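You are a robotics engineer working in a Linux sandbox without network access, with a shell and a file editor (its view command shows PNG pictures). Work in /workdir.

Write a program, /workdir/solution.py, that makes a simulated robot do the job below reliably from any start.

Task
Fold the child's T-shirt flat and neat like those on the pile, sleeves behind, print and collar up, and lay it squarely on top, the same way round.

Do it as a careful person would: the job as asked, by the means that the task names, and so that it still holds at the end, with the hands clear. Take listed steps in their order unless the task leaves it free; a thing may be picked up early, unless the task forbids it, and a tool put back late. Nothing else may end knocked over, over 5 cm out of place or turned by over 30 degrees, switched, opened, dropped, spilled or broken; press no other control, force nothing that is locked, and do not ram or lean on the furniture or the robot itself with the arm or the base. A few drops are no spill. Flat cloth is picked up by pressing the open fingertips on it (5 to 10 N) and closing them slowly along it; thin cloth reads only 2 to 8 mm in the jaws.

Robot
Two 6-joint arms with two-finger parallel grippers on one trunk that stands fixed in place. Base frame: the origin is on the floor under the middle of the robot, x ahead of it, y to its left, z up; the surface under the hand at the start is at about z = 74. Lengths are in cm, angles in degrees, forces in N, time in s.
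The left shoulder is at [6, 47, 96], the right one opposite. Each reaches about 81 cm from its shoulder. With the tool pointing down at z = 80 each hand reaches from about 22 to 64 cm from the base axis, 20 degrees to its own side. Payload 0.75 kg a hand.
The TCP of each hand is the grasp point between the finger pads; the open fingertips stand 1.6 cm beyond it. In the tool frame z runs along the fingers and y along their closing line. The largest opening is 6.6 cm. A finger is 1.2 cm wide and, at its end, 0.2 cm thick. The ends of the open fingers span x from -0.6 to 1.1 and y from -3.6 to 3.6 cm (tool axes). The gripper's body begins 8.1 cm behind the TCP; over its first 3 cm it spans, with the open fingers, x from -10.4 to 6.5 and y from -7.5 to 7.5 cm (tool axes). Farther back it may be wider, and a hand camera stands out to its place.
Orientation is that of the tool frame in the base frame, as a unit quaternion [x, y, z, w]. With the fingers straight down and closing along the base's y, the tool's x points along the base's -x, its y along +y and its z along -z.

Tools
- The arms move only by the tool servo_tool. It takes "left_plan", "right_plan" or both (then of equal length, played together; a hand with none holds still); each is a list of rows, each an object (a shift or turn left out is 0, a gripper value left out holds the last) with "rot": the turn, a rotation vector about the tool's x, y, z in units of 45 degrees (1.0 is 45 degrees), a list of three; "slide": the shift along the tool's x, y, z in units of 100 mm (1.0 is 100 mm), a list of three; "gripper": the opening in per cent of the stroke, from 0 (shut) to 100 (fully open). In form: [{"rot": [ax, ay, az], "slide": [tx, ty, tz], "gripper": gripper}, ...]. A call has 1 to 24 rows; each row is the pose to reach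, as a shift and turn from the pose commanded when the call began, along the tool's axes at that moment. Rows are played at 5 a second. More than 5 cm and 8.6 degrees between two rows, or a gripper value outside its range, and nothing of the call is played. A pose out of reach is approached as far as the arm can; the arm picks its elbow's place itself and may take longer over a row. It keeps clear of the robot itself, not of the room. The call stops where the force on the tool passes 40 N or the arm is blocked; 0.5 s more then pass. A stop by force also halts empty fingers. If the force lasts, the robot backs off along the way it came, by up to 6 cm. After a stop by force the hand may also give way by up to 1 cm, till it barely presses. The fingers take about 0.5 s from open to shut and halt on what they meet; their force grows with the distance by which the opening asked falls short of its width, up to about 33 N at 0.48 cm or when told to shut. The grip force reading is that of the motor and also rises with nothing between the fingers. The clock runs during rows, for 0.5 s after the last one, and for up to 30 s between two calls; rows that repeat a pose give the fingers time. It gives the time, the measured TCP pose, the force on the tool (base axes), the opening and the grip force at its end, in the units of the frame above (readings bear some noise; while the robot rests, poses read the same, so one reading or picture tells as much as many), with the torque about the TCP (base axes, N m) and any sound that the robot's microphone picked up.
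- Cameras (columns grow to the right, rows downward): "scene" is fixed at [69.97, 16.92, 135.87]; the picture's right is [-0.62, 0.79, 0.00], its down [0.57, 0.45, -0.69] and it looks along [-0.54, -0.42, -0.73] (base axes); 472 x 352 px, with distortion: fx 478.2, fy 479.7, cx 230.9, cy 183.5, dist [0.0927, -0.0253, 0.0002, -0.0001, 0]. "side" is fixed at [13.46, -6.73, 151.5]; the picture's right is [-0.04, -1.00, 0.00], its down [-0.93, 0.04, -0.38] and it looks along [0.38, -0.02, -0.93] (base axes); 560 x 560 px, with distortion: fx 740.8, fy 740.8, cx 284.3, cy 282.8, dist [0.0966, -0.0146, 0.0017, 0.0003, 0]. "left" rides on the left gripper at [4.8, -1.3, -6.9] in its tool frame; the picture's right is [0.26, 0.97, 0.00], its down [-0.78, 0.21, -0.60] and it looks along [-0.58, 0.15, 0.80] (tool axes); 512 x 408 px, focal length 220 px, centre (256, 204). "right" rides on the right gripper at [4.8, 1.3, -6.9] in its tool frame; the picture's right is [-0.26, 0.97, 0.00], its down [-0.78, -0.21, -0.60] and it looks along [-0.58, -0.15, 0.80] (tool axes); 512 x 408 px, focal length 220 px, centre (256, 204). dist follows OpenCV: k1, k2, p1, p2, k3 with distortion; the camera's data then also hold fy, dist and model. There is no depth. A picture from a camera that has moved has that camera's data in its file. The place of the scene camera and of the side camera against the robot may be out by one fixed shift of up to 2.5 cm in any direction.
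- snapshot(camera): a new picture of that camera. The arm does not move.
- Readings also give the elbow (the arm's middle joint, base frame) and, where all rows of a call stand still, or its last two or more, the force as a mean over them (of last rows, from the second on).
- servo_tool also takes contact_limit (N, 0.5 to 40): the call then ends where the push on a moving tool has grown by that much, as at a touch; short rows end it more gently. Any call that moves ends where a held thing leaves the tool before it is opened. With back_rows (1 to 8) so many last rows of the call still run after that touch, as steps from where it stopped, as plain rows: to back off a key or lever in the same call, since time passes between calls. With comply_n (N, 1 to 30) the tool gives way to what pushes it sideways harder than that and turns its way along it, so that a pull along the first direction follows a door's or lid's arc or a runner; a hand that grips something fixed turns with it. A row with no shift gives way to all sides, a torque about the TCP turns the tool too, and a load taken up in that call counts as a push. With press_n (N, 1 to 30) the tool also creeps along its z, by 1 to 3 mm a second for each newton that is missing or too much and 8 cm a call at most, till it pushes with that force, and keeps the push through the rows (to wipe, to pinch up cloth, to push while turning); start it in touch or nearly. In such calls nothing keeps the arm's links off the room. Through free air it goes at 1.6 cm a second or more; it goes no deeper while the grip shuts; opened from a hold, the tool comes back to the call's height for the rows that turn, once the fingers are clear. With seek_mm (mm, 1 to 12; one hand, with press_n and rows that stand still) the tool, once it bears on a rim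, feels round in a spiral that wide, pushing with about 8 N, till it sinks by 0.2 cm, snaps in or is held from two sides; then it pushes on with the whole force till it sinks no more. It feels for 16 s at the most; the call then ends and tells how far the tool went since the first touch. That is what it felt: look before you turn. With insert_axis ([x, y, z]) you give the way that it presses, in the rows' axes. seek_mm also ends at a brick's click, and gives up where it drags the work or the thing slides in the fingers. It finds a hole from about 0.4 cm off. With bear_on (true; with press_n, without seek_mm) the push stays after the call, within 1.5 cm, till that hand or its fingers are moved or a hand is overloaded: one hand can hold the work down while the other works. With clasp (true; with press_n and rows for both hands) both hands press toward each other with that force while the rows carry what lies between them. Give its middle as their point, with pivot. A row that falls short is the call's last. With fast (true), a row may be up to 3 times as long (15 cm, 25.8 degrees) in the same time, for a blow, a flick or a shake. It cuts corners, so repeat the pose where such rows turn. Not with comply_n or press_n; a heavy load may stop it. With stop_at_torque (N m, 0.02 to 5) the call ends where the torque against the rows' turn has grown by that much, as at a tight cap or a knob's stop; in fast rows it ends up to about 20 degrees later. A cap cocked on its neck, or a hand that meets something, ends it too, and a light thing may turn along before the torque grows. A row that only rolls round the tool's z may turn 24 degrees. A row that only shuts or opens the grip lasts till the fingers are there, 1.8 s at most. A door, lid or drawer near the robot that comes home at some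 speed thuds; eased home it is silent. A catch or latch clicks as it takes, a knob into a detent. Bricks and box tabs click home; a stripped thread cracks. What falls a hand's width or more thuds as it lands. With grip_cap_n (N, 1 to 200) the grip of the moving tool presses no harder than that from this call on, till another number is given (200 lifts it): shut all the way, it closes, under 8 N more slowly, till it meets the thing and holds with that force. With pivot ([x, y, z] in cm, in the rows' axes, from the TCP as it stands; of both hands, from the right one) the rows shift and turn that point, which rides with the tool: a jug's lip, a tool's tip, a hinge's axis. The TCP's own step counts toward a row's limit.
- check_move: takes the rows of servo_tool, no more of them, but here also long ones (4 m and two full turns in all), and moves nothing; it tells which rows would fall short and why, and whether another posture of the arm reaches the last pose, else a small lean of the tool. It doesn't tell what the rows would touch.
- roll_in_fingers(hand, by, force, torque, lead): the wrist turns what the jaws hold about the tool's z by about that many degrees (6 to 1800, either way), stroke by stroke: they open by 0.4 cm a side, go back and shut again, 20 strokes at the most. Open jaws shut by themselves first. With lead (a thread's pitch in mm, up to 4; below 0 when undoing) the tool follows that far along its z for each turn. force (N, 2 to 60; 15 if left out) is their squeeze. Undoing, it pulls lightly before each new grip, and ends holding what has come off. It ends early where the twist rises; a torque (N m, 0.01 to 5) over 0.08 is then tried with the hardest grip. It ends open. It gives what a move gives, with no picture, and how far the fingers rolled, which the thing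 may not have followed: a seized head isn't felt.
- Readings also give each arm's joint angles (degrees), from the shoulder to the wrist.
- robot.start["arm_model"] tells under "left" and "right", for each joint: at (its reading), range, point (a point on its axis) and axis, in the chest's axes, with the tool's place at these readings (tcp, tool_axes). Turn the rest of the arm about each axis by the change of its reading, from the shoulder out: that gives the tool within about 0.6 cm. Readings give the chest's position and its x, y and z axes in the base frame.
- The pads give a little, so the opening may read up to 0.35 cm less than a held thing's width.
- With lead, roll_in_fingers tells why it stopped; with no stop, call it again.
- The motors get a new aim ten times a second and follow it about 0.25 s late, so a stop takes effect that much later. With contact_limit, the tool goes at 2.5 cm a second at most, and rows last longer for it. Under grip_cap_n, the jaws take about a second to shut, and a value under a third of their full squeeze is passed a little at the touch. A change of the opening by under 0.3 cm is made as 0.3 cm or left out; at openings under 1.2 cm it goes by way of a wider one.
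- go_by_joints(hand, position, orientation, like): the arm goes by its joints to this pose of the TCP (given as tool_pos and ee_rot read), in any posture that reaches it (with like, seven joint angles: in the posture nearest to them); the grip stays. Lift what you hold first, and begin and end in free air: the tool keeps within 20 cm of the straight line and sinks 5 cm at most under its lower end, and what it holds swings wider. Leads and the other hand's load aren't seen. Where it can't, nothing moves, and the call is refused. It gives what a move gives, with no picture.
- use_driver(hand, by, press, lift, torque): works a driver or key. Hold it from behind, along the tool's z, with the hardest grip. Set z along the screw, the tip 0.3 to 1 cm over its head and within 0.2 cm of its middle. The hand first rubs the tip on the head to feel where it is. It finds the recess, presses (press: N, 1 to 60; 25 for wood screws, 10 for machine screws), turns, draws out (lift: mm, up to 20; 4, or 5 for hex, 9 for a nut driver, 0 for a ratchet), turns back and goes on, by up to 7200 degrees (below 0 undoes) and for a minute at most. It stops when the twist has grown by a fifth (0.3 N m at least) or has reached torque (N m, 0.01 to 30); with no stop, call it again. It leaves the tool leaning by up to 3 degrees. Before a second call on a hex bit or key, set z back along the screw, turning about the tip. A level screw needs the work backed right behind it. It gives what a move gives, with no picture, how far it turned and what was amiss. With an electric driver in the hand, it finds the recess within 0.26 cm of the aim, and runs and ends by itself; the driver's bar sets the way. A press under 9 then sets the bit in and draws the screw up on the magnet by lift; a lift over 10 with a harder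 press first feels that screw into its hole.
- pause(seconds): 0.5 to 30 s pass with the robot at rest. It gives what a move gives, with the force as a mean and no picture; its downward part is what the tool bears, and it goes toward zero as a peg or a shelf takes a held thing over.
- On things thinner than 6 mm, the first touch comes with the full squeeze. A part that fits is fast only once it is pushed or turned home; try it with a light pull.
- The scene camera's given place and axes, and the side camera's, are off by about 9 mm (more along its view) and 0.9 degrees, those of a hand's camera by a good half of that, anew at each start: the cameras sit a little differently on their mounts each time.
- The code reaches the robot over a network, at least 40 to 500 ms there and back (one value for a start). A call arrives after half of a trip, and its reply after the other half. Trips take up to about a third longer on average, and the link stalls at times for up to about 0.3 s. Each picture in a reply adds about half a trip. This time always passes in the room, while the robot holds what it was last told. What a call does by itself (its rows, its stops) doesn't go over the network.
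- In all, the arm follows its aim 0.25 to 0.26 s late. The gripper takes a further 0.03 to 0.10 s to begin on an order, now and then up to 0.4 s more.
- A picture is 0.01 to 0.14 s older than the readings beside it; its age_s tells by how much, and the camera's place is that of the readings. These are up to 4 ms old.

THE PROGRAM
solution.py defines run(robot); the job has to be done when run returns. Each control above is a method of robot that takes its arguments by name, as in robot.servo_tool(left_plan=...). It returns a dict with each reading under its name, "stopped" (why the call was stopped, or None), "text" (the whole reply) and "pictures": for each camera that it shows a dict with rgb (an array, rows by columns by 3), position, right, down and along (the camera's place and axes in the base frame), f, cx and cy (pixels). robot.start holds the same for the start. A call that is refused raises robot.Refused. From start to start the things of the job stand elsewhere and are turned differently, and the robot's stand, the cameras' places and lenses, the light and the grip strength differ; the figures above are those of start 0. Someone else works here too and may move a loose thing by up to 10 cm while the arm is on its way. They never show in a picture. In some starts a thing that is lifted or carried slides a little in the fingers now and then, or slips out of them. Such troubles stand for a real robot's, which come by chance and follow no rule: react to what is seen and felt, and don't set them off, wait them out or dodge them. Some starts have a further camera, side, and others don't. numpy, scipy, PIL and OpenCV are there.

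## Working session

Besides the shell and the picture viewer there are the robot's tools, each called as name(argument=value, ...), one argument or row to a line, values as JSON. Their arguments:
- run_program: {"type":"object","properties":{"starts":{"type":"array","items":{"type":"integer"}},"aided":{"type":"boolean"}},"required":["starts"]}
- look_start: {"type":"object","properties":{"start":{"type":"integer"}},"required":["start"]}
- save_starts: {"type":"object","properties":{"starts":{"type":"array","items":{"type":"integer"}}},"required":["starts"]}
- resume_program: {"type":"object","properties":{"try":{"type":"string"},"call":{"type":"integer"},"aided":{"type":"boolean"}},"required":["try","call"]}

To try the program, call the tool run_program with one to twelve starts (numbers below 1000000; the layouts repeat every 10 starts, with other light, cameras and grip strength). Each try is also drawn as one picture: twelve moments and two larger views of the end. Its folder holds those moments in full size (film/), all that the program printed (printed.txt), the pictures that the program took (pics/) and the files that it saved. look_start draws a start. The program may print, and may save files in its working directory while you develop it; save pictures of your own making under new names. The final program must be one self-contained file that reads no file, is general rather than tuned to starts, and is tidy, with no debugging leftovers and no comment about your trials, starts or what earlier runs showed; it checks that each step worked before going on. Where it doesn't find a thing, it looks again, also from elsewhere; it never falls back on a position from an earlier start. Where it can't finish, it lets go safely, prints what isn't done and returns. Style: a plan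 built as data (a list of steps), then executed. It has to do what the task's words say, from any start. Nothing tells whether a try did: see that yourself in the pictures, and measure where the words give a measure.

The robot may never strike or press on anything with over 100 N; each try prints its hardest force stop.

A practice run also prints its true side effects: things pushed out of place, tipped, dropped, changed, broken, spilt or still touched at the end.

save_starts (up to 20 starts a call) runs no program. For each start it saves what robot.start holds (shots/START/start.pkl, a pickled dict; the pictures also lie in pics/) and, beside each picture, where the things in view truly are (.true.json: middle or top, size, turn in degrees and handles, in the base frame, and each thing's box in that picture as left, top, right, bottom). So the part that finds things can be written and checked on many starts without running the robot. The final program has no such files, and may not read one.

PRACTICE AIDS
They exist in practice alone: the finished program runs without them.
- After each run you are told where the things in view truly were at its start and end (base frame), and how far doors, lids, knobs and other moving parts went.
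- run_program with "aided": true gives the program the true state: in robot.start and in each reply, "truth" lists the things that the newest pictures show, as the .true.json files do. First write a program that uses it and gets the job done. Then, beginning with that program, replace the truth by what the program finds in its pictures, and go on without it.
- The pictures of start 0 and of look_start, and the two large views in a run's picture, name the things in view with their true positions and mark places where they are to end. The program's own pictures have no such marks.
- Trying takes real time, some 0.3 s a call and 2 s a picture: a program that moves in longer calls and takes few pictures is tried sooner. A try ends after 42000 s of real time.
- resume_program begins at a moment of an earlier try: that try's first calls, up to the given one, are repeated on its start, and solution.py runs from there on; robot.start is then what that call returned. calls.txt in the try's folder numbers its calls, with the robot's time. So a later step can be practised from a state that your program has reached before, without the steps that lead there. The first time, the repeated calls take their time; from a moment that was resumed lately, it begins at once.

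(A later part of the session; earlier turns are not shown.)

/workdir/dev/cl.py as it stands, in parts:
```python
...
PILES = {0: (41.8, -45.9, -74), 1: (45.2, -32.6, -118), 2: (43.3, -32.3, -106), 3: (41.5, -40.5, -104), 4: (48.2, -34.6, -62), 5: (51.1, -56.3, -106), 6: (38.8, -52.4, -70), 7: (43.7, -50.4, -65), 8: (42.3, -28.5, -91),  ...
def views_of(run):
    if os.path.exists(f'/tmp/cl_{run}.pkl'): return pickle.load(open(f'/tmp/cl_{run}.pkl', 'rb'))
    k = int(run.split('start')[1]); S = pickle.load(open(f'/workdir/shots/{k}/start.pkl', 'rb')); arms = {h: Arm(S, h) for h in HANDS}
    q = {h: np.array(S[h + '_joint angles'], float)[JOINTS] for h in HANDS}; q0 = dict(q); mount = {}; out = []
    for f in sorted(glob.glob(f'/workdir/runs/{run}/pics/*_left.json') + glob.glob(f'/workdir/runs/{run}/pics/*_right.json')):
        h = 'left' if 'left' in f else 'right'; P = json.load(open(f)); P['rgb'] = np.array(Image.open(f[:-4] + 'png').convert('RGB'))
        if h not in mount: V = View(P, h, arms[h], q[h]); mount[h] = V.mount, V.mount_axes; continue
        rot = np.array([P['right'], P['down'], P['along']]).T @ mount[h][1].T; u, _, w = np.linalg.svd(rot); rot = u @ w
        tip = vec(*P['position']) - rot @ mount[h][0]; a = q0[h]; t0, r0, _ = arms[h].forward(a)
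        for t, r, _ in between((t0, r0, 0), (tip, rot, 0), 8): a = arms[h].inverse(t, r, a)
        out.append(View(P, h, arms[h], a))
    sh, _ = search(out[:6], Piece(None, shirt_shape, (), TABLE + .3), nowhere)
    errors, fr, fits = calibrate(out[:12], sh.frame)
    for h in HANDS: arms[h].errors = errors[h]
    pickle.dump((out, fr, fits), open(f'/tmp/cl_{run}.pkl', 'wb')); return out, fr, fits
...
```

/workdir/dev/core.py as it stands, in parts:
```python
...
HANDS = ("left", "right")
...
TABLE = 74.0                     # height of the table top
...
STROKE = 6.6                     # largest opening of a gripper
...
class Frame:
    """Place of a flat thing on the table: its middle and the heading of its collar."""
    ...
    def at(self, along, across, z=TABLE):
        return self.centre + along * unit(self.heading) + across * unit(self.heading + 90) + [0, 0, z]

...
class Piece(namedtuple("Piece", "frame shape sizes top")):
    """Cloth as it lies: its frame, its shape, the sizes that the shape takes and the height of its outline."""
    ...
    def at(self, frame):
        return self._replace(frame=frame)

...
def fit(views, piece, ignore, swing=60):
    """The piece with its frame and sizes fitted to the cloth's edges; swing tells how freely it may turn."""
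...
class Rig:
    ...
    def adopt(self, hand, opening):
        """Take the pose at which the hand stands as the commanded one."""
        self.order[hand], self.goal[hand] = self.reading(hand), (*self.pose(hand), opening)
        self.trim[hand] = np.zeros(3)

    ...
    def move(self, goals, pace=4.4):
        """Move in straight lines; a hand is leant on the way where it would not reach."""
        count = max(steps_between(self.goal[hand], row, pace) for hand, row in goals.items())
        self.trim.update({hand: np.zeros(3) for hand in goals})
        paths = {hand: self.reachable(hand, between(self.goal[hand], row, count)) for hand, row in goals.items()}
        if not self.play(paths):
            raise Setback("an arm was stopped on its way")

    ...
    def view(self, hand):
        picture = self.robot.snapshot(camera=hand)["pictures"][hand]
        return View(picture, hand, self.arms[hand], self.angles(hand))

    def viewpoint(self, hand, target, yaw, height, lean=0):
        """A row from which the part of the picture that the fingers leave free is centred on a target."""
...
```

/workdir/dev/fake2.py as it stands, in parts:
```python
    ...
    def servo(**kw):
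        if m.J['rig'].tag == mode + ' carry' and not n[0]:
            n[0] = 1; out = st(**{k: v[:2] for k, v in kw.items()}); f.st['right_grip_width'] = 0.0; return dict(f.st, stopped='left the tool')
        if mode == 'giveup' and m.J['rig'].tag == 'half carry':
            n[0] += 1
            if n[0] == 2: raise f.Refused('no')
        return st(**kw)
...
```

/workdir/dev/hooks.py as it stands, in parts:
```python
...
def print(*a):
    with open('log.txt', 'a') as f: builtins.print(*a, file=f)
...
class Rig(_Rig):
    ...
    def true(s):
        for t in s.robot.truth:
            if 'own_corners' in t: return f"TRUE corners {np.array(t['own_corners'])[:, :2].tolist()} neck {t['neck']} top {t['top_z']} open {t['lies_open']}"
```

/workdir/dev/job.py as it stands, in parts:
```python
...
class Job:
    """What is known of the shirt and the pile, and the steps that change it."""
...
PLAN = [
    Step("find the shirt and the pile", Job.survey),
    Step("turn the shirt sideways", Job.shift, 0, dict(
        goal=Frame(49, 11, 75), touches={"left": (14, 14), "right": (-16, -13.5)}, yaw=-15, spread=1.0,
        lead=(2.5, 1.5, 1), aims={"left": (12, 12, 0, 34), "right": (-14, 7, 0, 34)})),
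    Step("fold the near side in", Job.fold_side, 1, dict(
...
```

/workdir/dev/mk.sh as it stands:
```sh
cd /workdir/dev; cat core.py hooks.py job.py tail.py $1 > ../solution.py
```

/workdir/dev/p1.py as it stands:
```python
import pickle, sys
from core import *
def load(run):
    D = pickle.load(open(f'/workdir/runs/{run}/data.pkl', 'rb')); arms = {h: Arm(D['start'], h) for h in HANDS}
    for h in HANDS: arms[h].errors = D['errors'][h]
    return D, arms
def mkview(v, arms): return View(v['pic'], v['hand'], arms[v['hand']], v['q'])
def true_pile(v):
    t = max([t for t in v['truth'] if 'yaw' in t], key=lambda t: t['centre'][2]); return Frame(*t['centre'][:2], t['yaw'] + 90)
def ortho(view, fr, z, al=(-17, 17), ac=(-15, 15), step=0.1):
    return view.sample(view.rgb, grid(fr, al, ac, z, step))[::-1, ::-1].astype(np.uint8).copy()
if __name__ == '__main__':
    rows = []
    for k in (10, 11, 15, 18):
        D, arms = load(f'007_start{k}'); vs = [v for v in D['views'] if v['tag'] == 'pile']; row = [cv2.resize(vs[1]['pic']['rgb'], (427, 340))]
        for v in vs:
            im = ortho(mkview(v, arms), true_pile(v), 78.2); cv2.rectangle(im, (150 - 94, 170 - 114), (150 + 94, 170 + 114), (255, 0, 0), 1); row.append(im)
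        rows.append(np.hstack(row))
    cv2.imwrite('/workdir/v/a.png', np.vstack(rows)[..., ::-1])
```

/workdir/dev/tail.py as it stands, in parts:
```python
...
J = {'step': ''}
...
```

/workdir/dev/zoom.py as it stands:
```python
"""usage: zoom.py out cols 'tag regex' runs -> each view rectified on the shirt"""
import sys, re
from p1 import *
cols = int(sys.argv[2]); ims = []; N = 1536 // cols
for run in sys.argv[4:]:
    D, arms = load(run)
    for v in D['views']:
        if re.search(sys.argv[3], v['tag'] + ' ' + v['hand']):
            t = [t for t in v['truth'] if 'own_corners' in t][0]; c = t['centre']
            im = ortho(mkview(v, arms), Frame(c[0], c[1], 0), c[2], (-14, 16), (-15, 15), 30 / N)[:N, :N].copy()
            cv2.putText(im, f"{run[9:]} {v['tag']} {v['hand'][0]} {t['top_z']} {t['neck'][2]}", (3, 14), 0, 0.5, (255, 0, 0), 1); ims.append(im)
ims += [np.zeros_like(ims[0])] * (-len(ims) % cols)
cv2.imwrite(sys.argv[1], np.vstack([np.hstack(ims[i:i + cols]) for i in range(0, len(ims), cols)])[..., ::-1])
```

View /tmp/b.png

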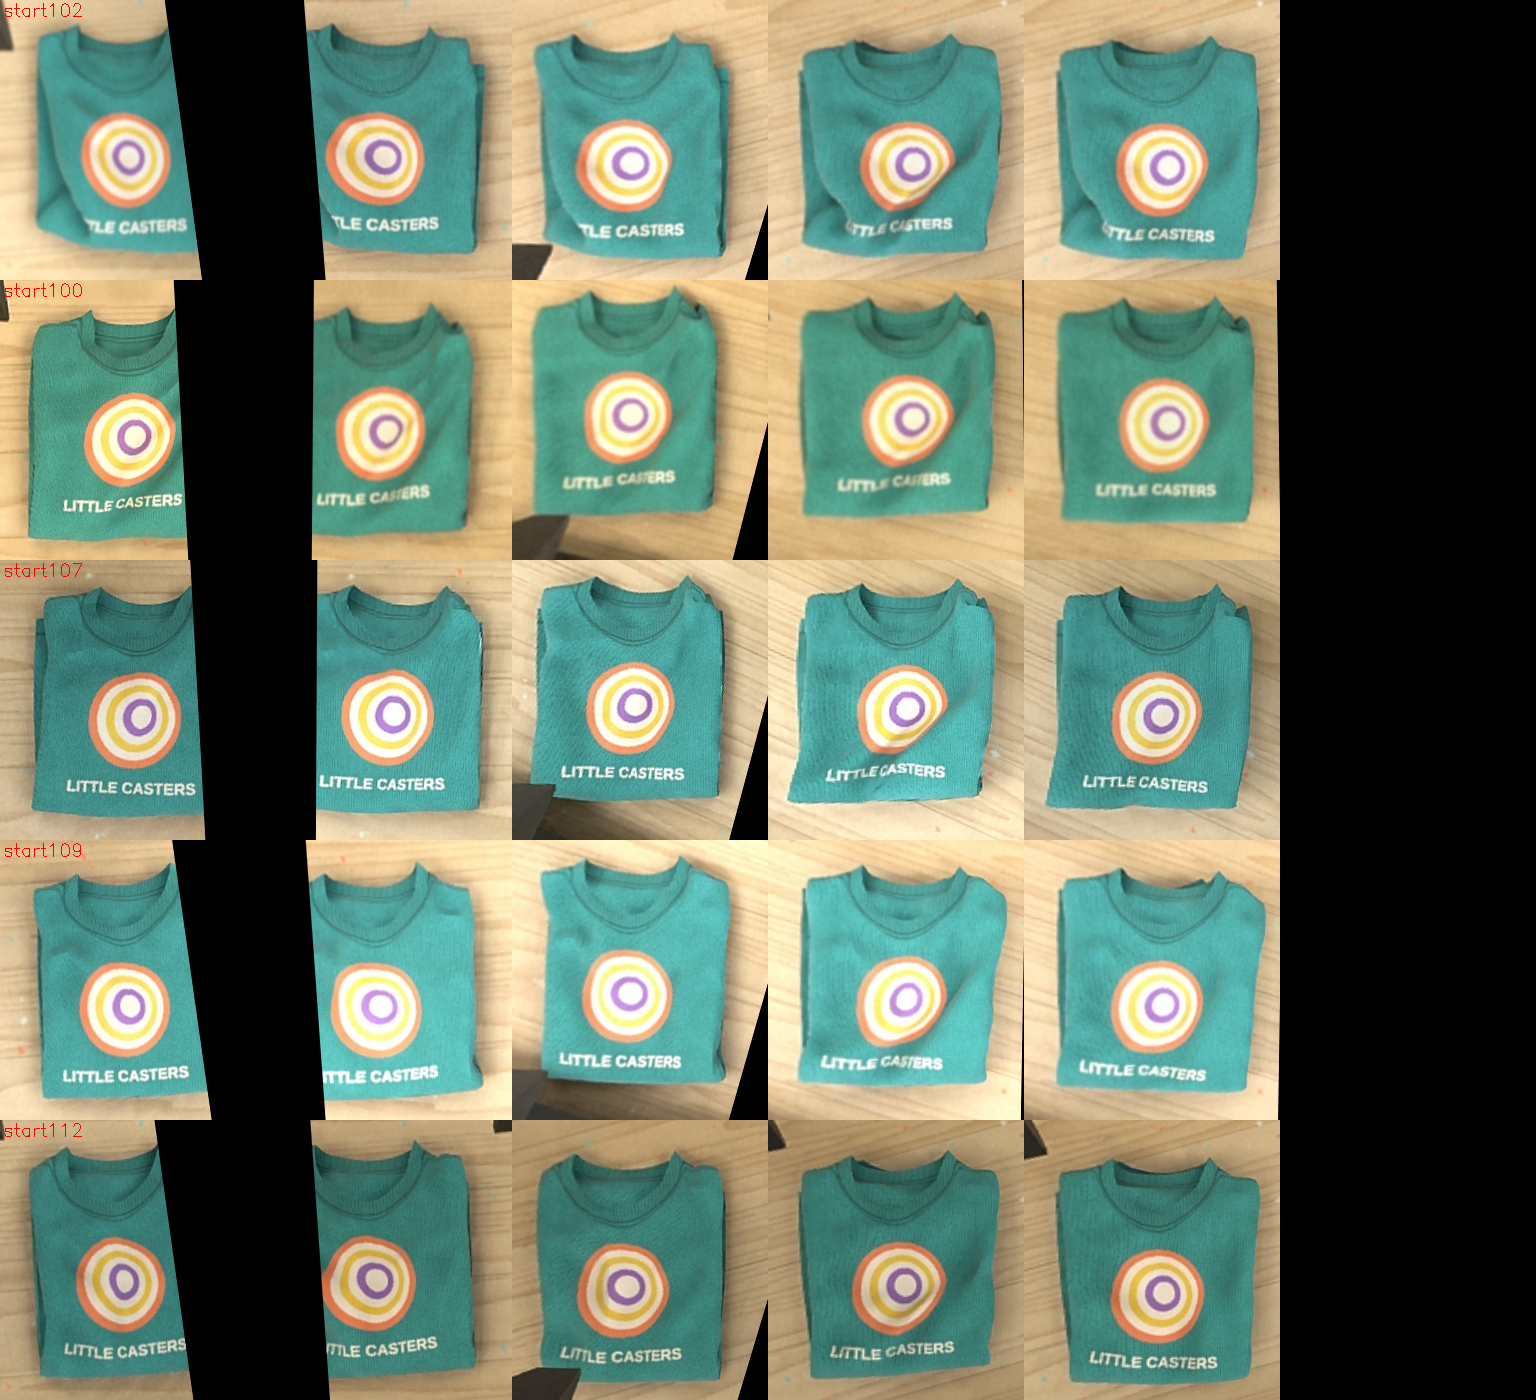

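```bash
cd /workdir/dev && cat > rw.py <<'E'
"""usage: rw.py out first last runs -> raw pictures counted back from the last left view"""
from cl import *
rows = []
for run in sys.argv[4:]:
    vs, fr, _ = views_of(run); k = max(i for i, v in enumerate(vs) if v.hand == 'left')
    ims = [cv2.resize(v.rgb, (384, 306), interpolation=cv2.INTER_AREA) for v in vs[k + int(sys.argv[2]):k + int(sys.argv[3])]]
    cv2.putText(ims[0], run[4:], (3, 16), 0, 0.6, (255, 0, 0), 1)
    rows += [np.hstack(ims[i:i + 4]) for i in range(0, len(ims), 4)]
cv2.imwrite(sys.argv[1], np.vstack(rows)[..., ::-1])
E
python3 rw.py /tmp/b.png -6 2 015_start102 015_start112
```

```text
(no output)
```

View /tmp/b.png

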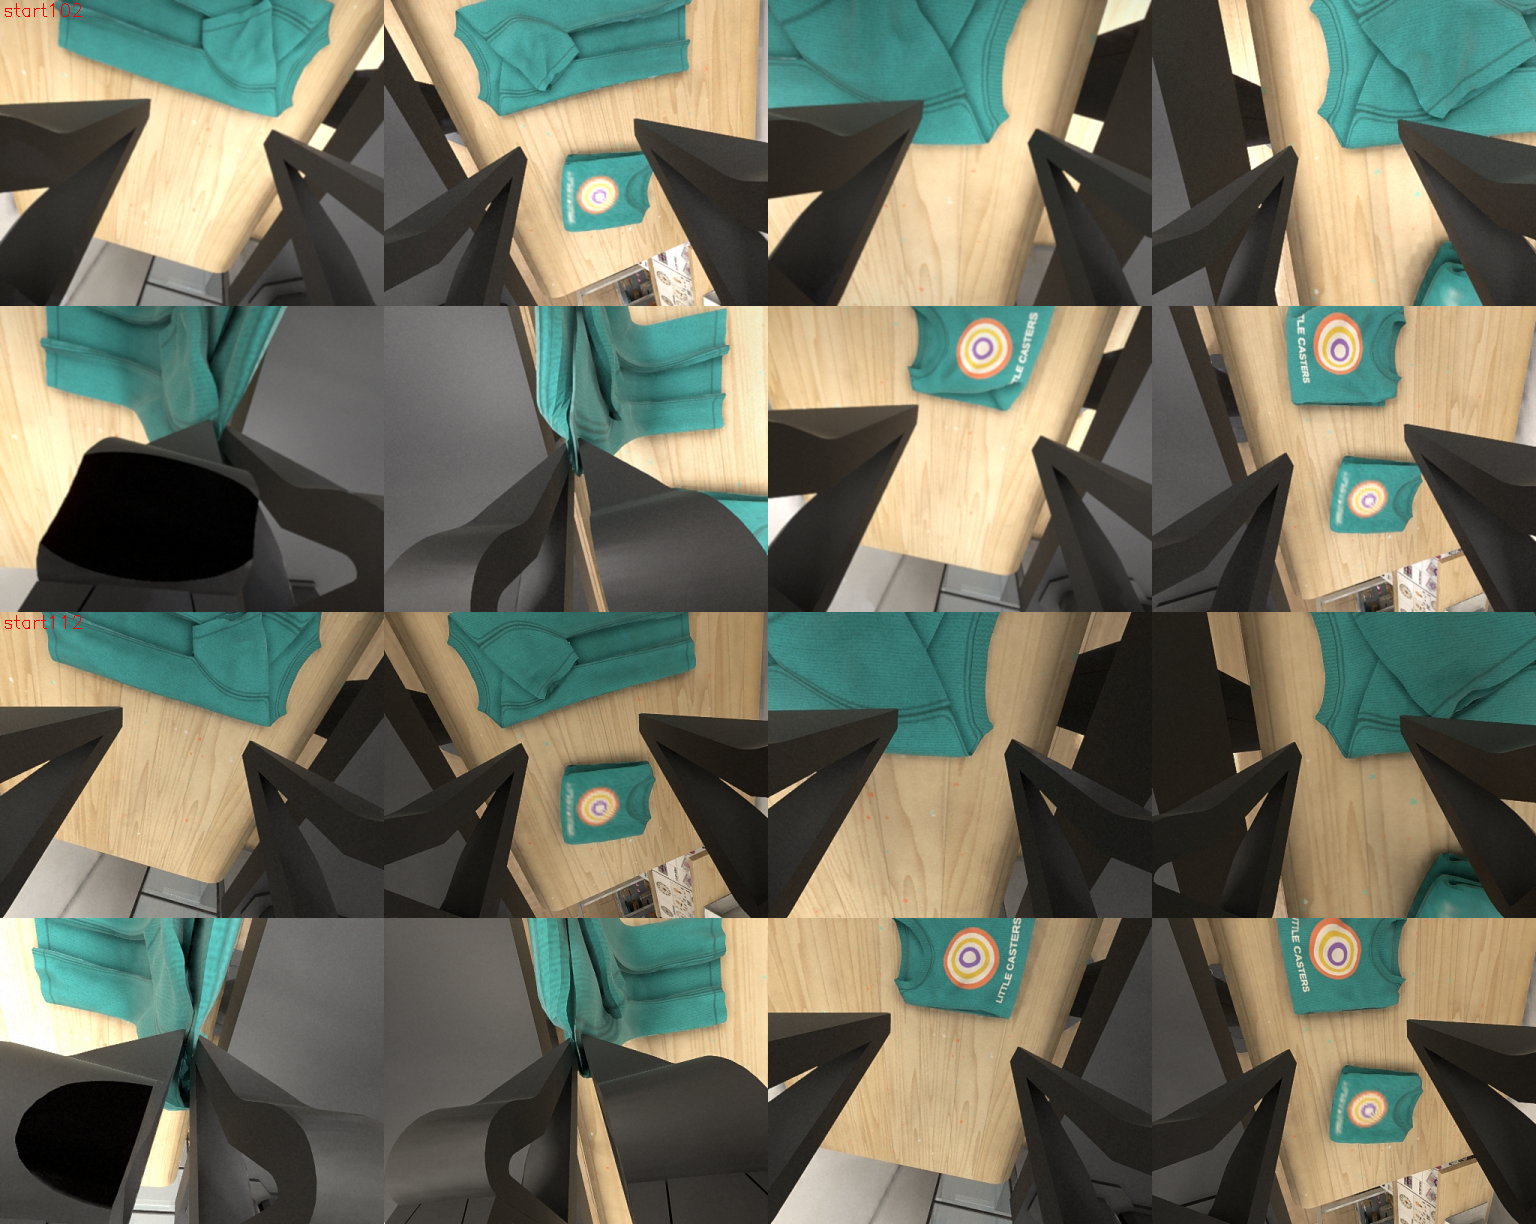

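```bash
cd /workdir/runs && for r in 01[0-4]_*; do echo $r $(grep -m1 LAYOUT $r/log.txt | cut -c1-110) $(grep -E "FIT (half|dock) look" $r/log.txt | sed -E 's/.* top ([0-9.]+).*/\1/' | tr '\n' ' '); done; for b in 011 012 013; do grep -h "def fold_in_half" $(ls -d ${b}_* | head -1)/solution.py; done; cd ../dev; R=14 N=170 python3 look.py /tmp/c.png 9 'half look' $(ls ../runs | grep -E '^01[1-3]_')
```

```text
010_start0 77.8
010_start1 78.3
010_start11 78.4 78.2
010_start12 78.4 77.6
010_start13 77.6 79.9
010_start14 77.7 79.8
010_start15 78.1 77.6
010_start18 78.1 80.2
010_start4 77.2
010_start5 79.0
010_start6 78.5
010_start9 77.8
011_start20 LAYOUT 0 {'half': {'roundness': 0.0, 'left_grip': 5.5}, 'dock': {'yaw': 0}, 'tow': {}} 78.1 77.4
011_start21 LAYOUT 1 {'half': {'roundness': 0.35, 'left_grip': 7.2}, 'dock': {'yaw': 0}, 'tow': {}} 78.3 78.3
011_start22 LAYOUT 2 {'half': {'roundness': 0.0, 'left_grip': 7.2}, 'dock': {'yaw': 90}, 'tow': {'brush': 3}} 77.9 77.7
011_start23 LAYOUT 3 {'half': {'roundness': 0.15, 'left_grip': 5.5}, 'dock': {'yaw': 0}, 'tow': {'depth': 3.5}} 77.8 77.8
011_start24 LAYOUT 4 {'half': {'roundness': 0.35, 'left_grip': 5.5}, 'dock': {'yaw': 90}, 'tow': {'brush': 3}} 77.4 77.3
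011_start25 LAYOUT 5 {'half': {'roundness': 0.15, 'left_grip': 7.2}, 'dock': {'yaw': 0}, 'tow': {'lift': 16}} 78.1 77.9
011_start26 LAYOUT 6 {'half': {'roundness': 0.0, 'left_grip': 5.5}, 'dock': {'yaw': 90}, 'tow': {'depth': 3.5, 'brush': 2. 77.8 77.8
011_start27 LAYOUT 7 {'half': {'roundness': 0.6, 'left_grip': 5.5}, 'dock': {'yaw': 0}, 'tow': {'lift': 14}} 77.6 77.6
011_start28 LAYOUT 8 {'half': {'roundness': 0.15, 'left_grip': 7.2}, 'dock': {'yaw': 90}, 'tow': {'brush': 0.5}} 78.9 78.6
011_start29 LAYOUT 9 {'half': {'roundness': 0.6, 'left_grip': 7.2}, 'dock': {'yaw': 0}, 'tow': {'along': -0.8}} 78.4 78.2
011_start31 LAYOUT 1 {'half': {'roundness': 0.35, 'left_grip': 7.2}, 'dock': {'yaw': 0}, 'tow': {}} 78.6 78.0
011_start35 LAYOUT 5 {'half': {'roundness': 0.15, 'left_grip': 7.2}, 'dock': {'yaw': 0}, 'tow': {'lift': 16}} 78.6 78.4
012_start30 LAYOUT 0 {'half': {}, 'tow': {'along': -1.2}, 'stroke': ((-6, -6.5), (-2.5, -0.5), 0.0, 3)} 77.7 77.5
012_start32 LAYOUT 2 {'half': {'left_grip': 4.8}, 'tow': {'along': -1.2, 'power': 2}, 'stroke': ((-6, -6.5), (-2.5, -0.5), 77.6 77.2
012_start33 LAYOUT 3 {'half': {'apart': 0.7}, 'tow': {'along': -3.5}, 'stroke': ((-3, -4), (-5, -2), 0.0, 1.5)} 79.7 79.7 79.4
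012_start34 LAYOUT 4 {'half': {'right_in': 2.4}, 'tow': {'along': -1.2, 'depth': 3.0}, 'stroke': ((-5, -4), (-2.5, 0), 6.0 77.7 77.7
012_start36 LAYOUT 6 {'half': {'left_grip': 4.8, 'apart': 0.7}, 'tow': {'along': -2.0, 'depth': 3.0, 'power': 2}, 'stroke' 77.6 77.4
012_start37 LAYOUT 7 {'half': {'depth': 4.5, 'short': 4.0}, 'tow': {'along': -2.0, 'lift': 13.5}, 'stroke': ((-5, -4), (-2 77.2 77.2
012_start38 LAYOUT 8 {'half': {'apart': 0.7, 'right_in': 1.2}, 'tow': {'along': 0, 'twist': -6}, 'stroke': ((-6, -6.5), (- 78.0 77.8
012_start39 LAYOUT 9 {'half': {'depth': 3.4, 'short': 3.0}, 'tow': {'along': -2.0, 'bias': 6}, 'stroke': ((-3, -4), (-5, - 77.9 77.6
012_start40 LAYOUT 0 {'half': {}, 'tow': {'along': -1.2}, 'stroke': ((-6, -6.5), (-2.5, -0.5), 0.0, 3)} 78.0 77.7
012_start41 LAYOUT 1 {'half': {}, 'tow': {'along': -2.5}, 'stroke': ((-5, -4), (-2.5, 0), 6.0, 3)} 78.1 78.2
012_start45 LAYOUT 5 {'half': {}, 'tow': {'along': -1.2, 'depth': 5.0}, 'stroke': ((-3, -4), (-5, -2), 0.0, 1.5)} 77.6 77.5
012_start51 LAYOUT 1 {'half': {}, 'tow': {'along': -2.5}, 'stroke': ((-5, -4), (-2.5, 0), 6.0, 3)} 78.7 77.9
013_start42 LAYOUT 2 {'tow': {'along': 1.5, 'ahead': -0.3}, 'stroke': ('stroke', (-7, -5), (-2.2, -1.2), 5.0, 3)} 78.5 78.2
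013_start43 LAYOUT 3 {'tow': {'brush': 3.2}, 'stroke': ('spread', (-3.4, -1.2), 45, 4.2, 3)} 77.9 77.9
013_start44 LAYOUT 4 {'tow': {'along': 1.5, 'ahead': -0.3, 'brush': 3.2, 'creep': 2}, 'stroke': ('spread', (-3.4, -1.2), 4 77.6 77.2
013_start46 LAYOUT 6 {'tow': {'along': 0.5, 'twist': -3, 'ahead': 0.2}, 'stroke': ('spread', (-3.2, -2.6), 20, 4.2, 3)} 77.9 77.8
013_start47 LAYOUT 7 {'tow': {'along': 1.5, 'power': 3, 'ahead': -0.3}, 'stroke': ('spread', (-3.4, -1.2), 45, 4.2, 3)} 77.4 77.4
013_start48 LAYOUT 8 {'tow': {'creep': 3.5}, 'stroke': ('spread', (-3.4, -1.2), 45, 4.2, 1.5)} 78.5 78.3
013_start49 LAYOUT 9 {'tow': {'depth': 3.0}, 'stroke': ('stroke', (-7, -5), (-2.2, -1.2), 5.0, 3)} 77.5 77.4
013_start50
013_start53 LAYOUT 3 {'tow': {'brush': 3.2}, 'stroke': ('spread', (-3.4, -1.2), 45, 4.2, 3)} 77.8 77.8
013_start55 LAYOUT 5 {'tow': {'power': 3, 'beyond': 1.3}, 'stroke': ('stroke', (-7, -5), (-2.2, -1.2), 5.0, 3)} 80.2 80.2 78.1
013_start60 LAYOUT 0 {'tow': {}, 'stroke': ('spread', (-3.4, -1.2), 45, 4.2, 3)} 77.8 78.0
013_start61 LAYOUT 1 {'tow': {'creep': 2}, 'stroke': ('spread', (-3.2, -2.6), 20, 4.2, 3)} 79.0 78.1
014_start50 LAYOUT 0 None 78.1 77.6
014_start52 LAYOUT 2 {'half': {'left_grip': 4.0}} 78.6 78.3
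014_start54 LAYOUT 4 None 77.9 77.9
014_start56 LAYOUT 6 None 77.7 77.4
014_start57 LAYOUT 7 None 77.5 77.3
014_start58 LAYOUT 8 {'half': {'left_grip': 4.0}} 77.6 77.2
014_start59 LAYOUT 9 None 77.7 77.6
014_start62 LAYOUT 2 {'half': {'left_grip': 4.0}} 78.4 77.7
014_start63 LAYOUT 3 {'half': {'left_grip': 4.0}} 77.8 77.8
014_start65 LAYOUT 5 {'half': {'left_grip': 4.0}} 78.2 78.2
014_start68 LAYOUT 8 {'half': {'left_grip': 4.0}} 77.3 77.2
014_start71 LAYOUT 1 {'half': {'left_grip': 4.0}} 77.6 77.3
    def fold_in_half(self, aims, roundness=0.3, left_grip=5.5, via_height=19.5, depth=3.9, short=3.4, high=24.0, lay_lean=12):
    def fold_in_half(self, aims, roundness=0.35, left_grip=5.5, via_height=19.5, depth=3.9, short=3.4, high=24.0, lay_lean=12, right_in=1.8, apart=0.3):
    def fold_in_half(self, aims, roundness=0.35, left_grip=5.0, via_height=19.5, depth=4.3, short=3.8, high=24.0, lay_lean=12, right_in=1.8, apart=0.3):
```

View /tmp/c.png

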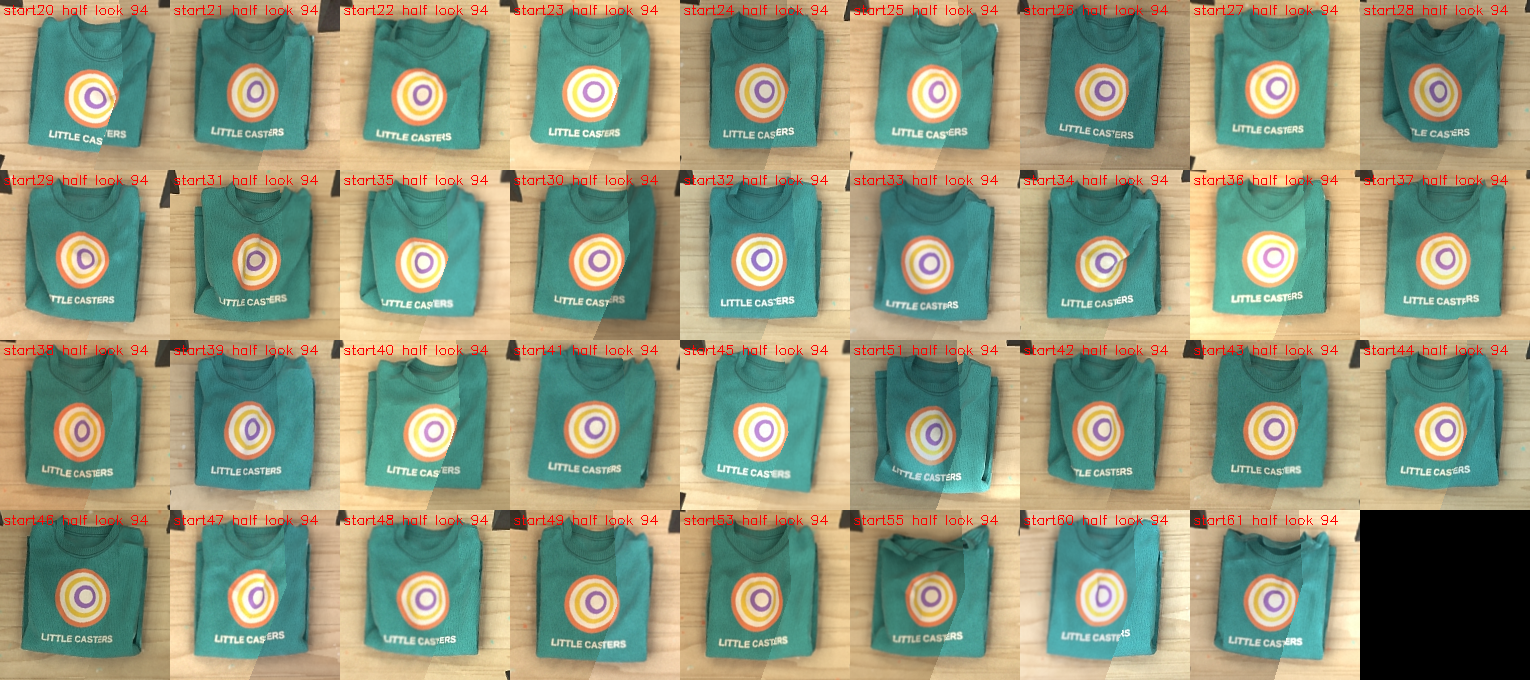

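```bash
cd /workdir/dev && cat > q4.py <<'E'
import re
from p1 import *
ims = []
for run in '012_start51 013_start42 013_start48 011_start28 012_start41 012_start32 014_start68 014_start52'.split():
    D, arms = load(run); L = open(f'../runs/{run}/log.txt').read()
    print(run, re.findall(r'PINCH half.*', L))
    a = [v for v in D['views'] if v['tag'] == 'half pinched' and v['hand'] == 'left'][0]
    b = [v for v in D['views'] if v['tag'] == 'half carry']
    c = [v for v in D['views'] if v['tag'] == 'half release' and v['hand'] == 'left'][0]
    col = [cv2.resize(v['pic']['rgb'][:300, 40:440], (384, 288), interpolation=cv2.INTER_AREA) for v in (b[0], b[1])]
    cv2.putText(col[0], run, (3, 16), 0, 0.6, (255, 0, 0), 1); ims.append(np.vstack(col))
cv2.imwrite('/tmp/b.png', np.vstack([np.hstack(ims[:4]), np.hstack(ims[4:])])[..., ::-1])
E
python3 q4.py
```

```text
012_start51 ["PINCH half pinch True {'left': 0.56, 'right': 0.44}"]
013_start42 ["PINCH half pinch True {'left': 0.47, 'right': 0.5}"]
013_start48 ["PINCH half pinch True {'left': 0.44, 'right': 0.86}"]
011_start28 ["PINCH half pinch True {'left': 0.35, 'right': 0.45}"]
012_start41 ["PINCH half pinch True {'left': 0.87, 'right': 0.44}"]
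012_start32 ["PINCH half pinch True {'left': 0.62, 'right': 0.41}"]
014_start68 ["PINCH half pinch True {'left': 0.66, 'right': 0.51}"]
014_start52 ["PINCH half pinch True {'left': 0.48, 'right': 0.48}"]
```

View /tmp/b.png

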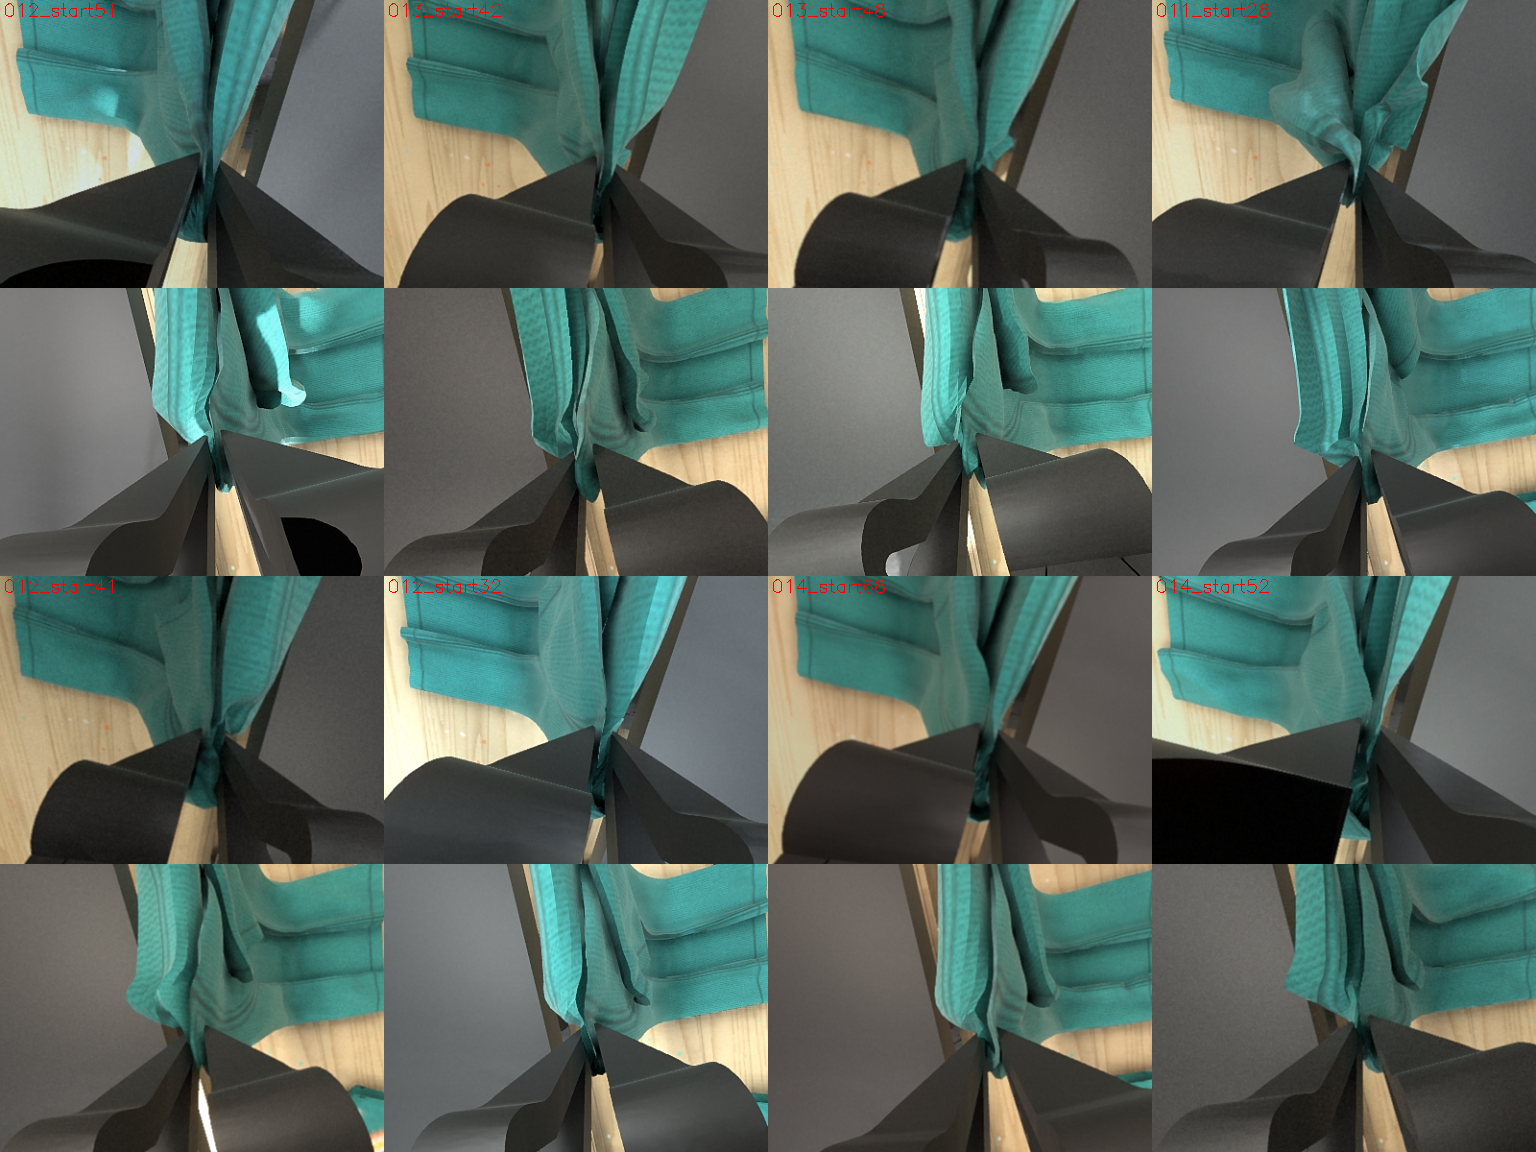

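```bash
cd /workdir/runs && sed -n 66,95p 015_start102/calls.txt | tr '\n' ';'; echo; ls 015_start102/pics | grep png | sed -n 30,46p | tr '\n' ' '; echo; for r in 012_start51 013_start42 013_start48; do grep -nE "strip look|half pinch t=" $r/log.txt | cut -c1-110 | head -5; sed -n 74,84p $r/calls.txt | tr '\n' ';'; echo; done; ls ../dev
```

```text
66 99.0 s servo_tool;67 104.1 s servo_tool;68 105.7 s servo_tool;69 110.8 s servo_tool;70 110.9 s snapshot;71 111.1 s snapshot;72 113.4 s servo_tool;73 113.5 s snapshot;74 113.7 s snapshot;75 114.8 s servo_tool;76 116.4 s servo_tool;77 119.7 s servo_tool;78 122.6 s servo_tool;79 122.7 s snapshot;80 122.9 s snapshot;81 126.6 s servo_tool;82 127.6 s servo_tool;83 130.2 s servo_tool;84 132.2 s servo_tool;85 132.3 s snapshot;86 132.5 s snapshot;87 135.5 s servo_tool;88 140.8 s servo_tool;89 140.9 s snapshot;90 144.9 s servo_tool;91 145.0 s snapshot;92 146.1 s servo_tool;93 147.1 s servo_tool;94 149.9 s servo_tool;95 151.3 s servo_tool;
063_right.png 073_left.png 074_right.png 077_left.png 078_right.png 086_left.png 087_right.png 089_left.png 090_right.png 096_left.png 097_right.png 103_left.png 104_right.png 108_right.png 111_right.png 118_right.png 120_right.png 
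65:[74] strip look t=116.8 real=14 | l p=[39.9 7.4 98.3] e=[-0.2 0.3 -0.6] re=[ 1.3 0.8 -0.4] F=[1.4, -2.4, -4
66:FIT strip look guess (47.5, -1.0) h 180.0 -> (47.1, -0.6) h 178.8 [9.53 8.78 8.39] TRUE corners [[69.5, 2.1
67:COMPARE strip look 0 0 0.96
68:[77] half pinch t=119.3 real=5 | l p=[28.5 5.5 82.1] e=[ 0.2 -0.1 1. ] re=[-0. -0.5 0.2] F=[-0.8, 0.0, 3.5]
71:[80] half pinch t=121.3 real=4 | l p=[28.5 5.6 77.2] e=[0.1 0. 1. ] re=[ 0. -0.6 -0.1] F=[1.1, -2.2, 4.7] w
74 116.8 s servo_tool;75 117.0 s snapshot;76 117.3 s snapshot;77 119.3 s servo_tool;78 119.7 s snapshot;79 120.0 s snapshot;80 121.3 s servo_tool;81 122.4 s servo_tool;82 125.8 s servo_tool;83 126.0 s snapshot;84 126.3 s snapshot;
65:[74] strip look t=98.8 real=20 | l p=[40. 7. 98.1] e=[-0. -0.2 -0.8] re=[ 1.7 0.7 -0.3] F=[1.5, -1.6, -6.3]
66:FIT strip look guess (47.5, -1.0) h 180.0 -> (47.9, -0.8) h 178.3 [9.26 9.15 8.04] TRUE corners [[69.4, 1.4
67:COMPARE strip look 0 2 0.96
68:[77] half pinch t=100.8 real=6 | l p=[29.9 4.4 82.5] e=[ 0.3 -0.3 1.4] re=[ 0.3 -0.9 0. ] F=[1.8, -2.4, 4.0
71:[80] half pinch t=102.1 real=4 | l p=[30. 4.4 77.5] e=[ 0.4 -0.3 1.4] re=[ 0.4 -0.8 0.2] F=[1.4, -2.3, 4.4]
74 98.8 s servo_tool;75 98.9 s snapshot;76 99.0 s snapshot;77 100.8 s servo_tool;78 100.9 s snapshot;79 101.0 s snapshot;80 102.1 s servo_tool;81 103.6 s servo_tool;82 106.8 s servo_tool;83 106.8 s snapshot;84 107.0 s snapshot;
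65:[74] strip look t=100.7 real=17 | l p=[40.3 7.4 98. ] e=[ 0.2 0.3 -0.8] re=[ 1.5 1. -0.1] F=[0.2, 0.5, -6.9
66:FIT strip look guess (47.5, -1.0) h 180.0 -> (47.8, -0.8) h 180.2 [9.4  8.94 9.8 ] TRUE corners [[68.4, 1.8
67:COMPARE strip look 0 2 0.97
68:[77] half pinch t=103.1 real=8 | l p=[29.7 5. 82.2] e=[ 0.3 -0.1 1. ] re=[-0.4 -0.6 0. ] F=[1.7, -2.5, 6.2]
71:[80] half pinch t=104.3 real=3 | l p=[29.7 5. 77.4] e=[ 0.3 -0.1 1.2] re=[-0.3 -0.5 -0.4] F=[1.8, -2.3, 3.9
74 100.7 s servo_tool;75 100.8 s snapshot;76 100.9 s snapshot;77 103.1 s servo_tool;78 103.2 s snapshot;79 103.3 s snapshot;80 104.3 s servo_tool;81 105.3 s servo_tool;82 108.5 s servo_tool;83 108.6 s snapshot;84 108.7 s snapshot;
buck.py
buck2.py
c1.py
c2.py
c3.py
c4.py
cal1.py
cal2.py
cal3.py
cam.py
cl.py
clean_015.py
core.py
core10.py
core13.py
core8.py
core_014.py
e1.py
e2.py
e3.py
e4.py
e5.py
e6.py
e7.py
e8.py
ed.py
ev.py
fake.py
fake2.py
hooks.py
ids.py
job.py
job10.py
job12.py
job13.py
job9.py
job_014.py
kin.py
laid.py
lib0.py
lib1.py
look.py
m.py
mk.sh
p1.py
p2.py
p3.py
pl.py
pm.py
pv.py
q1.py
q2.py
q3.py
q4.py
raw.py
rw.py
s1.py
s2.py
s3.py
s4.py
sq.py
stiff.py
t1.py
t2.py
t3.py
tail.py
tail10.py
v10.py
v11.py
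v12.py
v13.py
v14.py
v15.py
v9.py
zoom.py
```

```bash
cd /workdir/dev && cat > rs.py <<'E'
"""usage: rs.py run 'old=>new' ... -> solution.py that resumes at the look before the half fold"""
import sys, pickle
from cl import *
run = sys.argv[1]; k = int(run.split('start')[1])
if os.path.exists(f'../runs/{run}/data.pkl'):
    D, arms = load(run); S = D['start']; err = {h: arms[h].errors.tolist() for h in HANDS}; z = 74.0
else:
    vs = views_of(run)[0]; S = pickle.load(open(f'/workdir/shots/{k}/start.pkl', 'rb')); err = {v.hand: v.arm.errors.tolist() for v in vs}; z = 74.5
src = ''.join(open(f).read() for f in ('core.py', 'hooks.py', 'job.py', 'tail.py'))
for s in sys.argv[2:]:
    a, b = s.split('=>'); assert src.count(a) == 1, a; src = src.replace(a, b)
x, y, yaw = PILES[k % 10]
src += f'''
VAR = {{}}
def extra(job): pass
def run(robot):
    class R:
        start = dict(robot.start, arm_model={json.loads(json.dumps(S['arm_model']))!r}); Refused = robot.Refused
        start['chest position'] = {list(S['chest position'])!r}
        def __getattr__(s, k): return getattr(robot, k)
    job = Job(R()); hands = job.hands; print({sys.argv[1:]!r})
    for h, e in {err!r}.items(): hands.arms[h].errors = np.array(e); hands.adopt(h, STROKE)
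    job.pile = job.pile.at(Frame({x}, {y}, {yaw + 90})); aims = PLAN[5].arguments['aims']; goal = PLAN[5].arguments['goal']
    hands.robot.servo_tool = lambda **k: R.start
    hands.move({{h: hands.viewpoint(h, goal.at(a, b, {z}), *s) for h, (a, b, *s) in aims.items()}})
    del hands.robot.servo_tool
    J['step'] = 'strip'; job.aims = aims
    views = [hands.view(h) for h in HANDS]
    job.shirt = fit(views, Piece(goal, strip_shape, (9.4, 9.2, 9.0), TABLE + 0.5), job.pile.covers)
    PLAN[6].action(job, **PLAN[6].arguments)
    builtins.print(job.shirt.frame, np.array(job.shirt.sizes), hands.true())
'''
open('../solution.py', 'w').write(src)
E
python3 rs.py 015_start102 && tail -18 ../solution.py | cut -c1-150
```

```text
VAR = {}
def extra(job): pass
def run(robot):
    class R:
        start = dict(robot.start, arm_model={'left': {'at': [39.57, 3.18, 0.0, 83.82, -0.03, 93.92, 39.39], 'range': [[-175.0, 175.0], [-104.0, 70.0],
        start['chest position'] = [0.0, -0.01, 96.01]
        def __getattr__(s, k): return getattr(robot, k)
    job = Job(R()); hands = job.hands; print(['015_start102'])
    for h, e in {'left': [0.36019879266740884, -0.031149785040962573, 0.39774699200015856, 0.974552777479285, -1.3293044825559395, -4.141686447380614,
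    job.pile = job.pile.at(Frame(43.3, -32.3, -16)); aims = PLAN[5].arguments['aims']; goal = PLAN[5].arguments['goal']
    hands.robot.servo_tool = lambda **k: R.start
    hands.move({h: hands.viewpoint(h, goal.at(a, b, 74.5), *s) for h, (a, b, *s) in aims.items()})
    del hands.robot.servo_tool
    J['step'] = 'strip'; job.aims = aims
    views = [hands.view(h) for h in HANDS]
    job.shirt = fit(views, Piece(goal, strip_shape, (9.4, 9.2, 9.0), TABLE + 0.5), job.pile.covers)
    PLAN[6].action(job, **PLAN[6].arguments)
    builtins.print(job.shirt.frame, np.array(job.shirt.sizes), hands.true())
```

resume_program(
  try="015_start102",
  call=69,
  aided=true,
)

```text
start 102: the program ran to its end; ended at 133 s after 21 calls; force stops 0; side effects: none; picture: runs/017_start102/film.png
truly, at the start (base frame, cm): teal class t-shirt middle [48.4, 10.5, 74.2], its own corners (two of the hem, then the upper outer ends) [[26.3, -7.4, 74.2], [24.3, 25.8, 74.2], [58.4, 36.4, 74.3], [61.3, -14.0, 74.3]], the middle of its top edge [68.7, 11.7, 74.2], 100% lying open; folded class t-shirt middle [43.3, -32.3, 77.1], turned -106.0 degrees; folded class t-shirt middle [44.3, -32.2, 75.0], turned -109.0 degrees
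truly, at the end (base frame, cm): teal class t-shirt middle [39.1, -1.0, 75.3], its own corners (two of the hem, then the upper outer ends) [[48.5, 0.8, 75.1], [47.4, -6.0, 75.0], [42.7, 3.0, 75.9], [41.0, -6.5, 75.8]], the middle of its top edge [50.5, -1.5, 74.9], 27% lying open; folded class t-shirt middle [43.3, -32.3, 77.1], turned -106.0 degrees; folded class t-shirt middle [44.3, -32.2, 75.0], turned -109.0 degrees
(40.2, -1.0) h -5.9 [23.11 18.38] TRUE corners [[48.5, 0.8], [47.4, -6.0], [42.7, 3.0], [41.0, -6.5]] neck [50.5, -1.5, 74.9] top 78.3 open 0.27
```

```bash
cd /workdir/dev && python3 rs.py 015_start102 '"left": 4.5=>"left": 3.6'
```

```text
(no output)
```

resume_program(
  try="015_start102",
  call=69,
  aided=true,
)

```text
start 102: the program ran to its end; ended at 132 s after 21 calls; force stops 0; side effects: none; picture: runs/018_start102/film.png
truly, at the start (base frame, cm): teal class t-shirt middle [48.4, 10.5, 74.2], its own corners (two of the hem, then the upper outer ends) [[26.3, -7.4, 74.2], [24.3, 25.8, 74.2], [58.4, 36.4, 74.3], [61.3, -14.0, 74.3]], the middle of its top edge [68.7, 11.7, 74.2], 100% lying open; folded class t-shirt middle [43.3, -32.3, 77.1], turned -106.0 degrees; folded class t-shirt middle [44.3, -32.2, 75.0], turned -109.0 degrees
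truly, at the end (base frame, cm): teal class t-shirt middle [38.2, -0.3, 75.3], its own corners (two of the hem, then the upper outer ends) [[47.5, 2.0, 75.2], [46.4, -4.4, 75.3], [41.8, 3.9, 75.7], [41.6, -6.3, 75.1]], the middle of its top edge [49.8, -0.3, 74.7], 28% lying open; folded class t-shirt middle [43.3, -32.3, 77.1], turned -106.0 degrees; folded class t-shirt middle [44.3, -32.2, 75.0], turned -109.0 degrees
(39.1, -0.2) h -2.8 [23.04 18.1 ] TRUE corners [[47.5, 2.0], [46.4, -4.4], [41.8, 3.9], [41.6, -6.3]] neck [49.8, -0.3, 74.7] top 77.9 open 0.28
```

```bash
cd /workdir/dev && ls ../runs | tail -3; cp clean_015.py ../solution.py
```

```text
015_start115
017_start102
018_start102
```

```bash
cd /workdir/dev && python3 zoom.py /tmp/b.png 4 'half look' 017_start102 018_start102; grep -h "PINCH" ../runs/01[78]_start102/log.txt
```

```text
PINCH half pinch True {'left': 0.48, 'right': 0.53}
PINCH half pinch True {'left': 0.44, 'right': 0.53}
```

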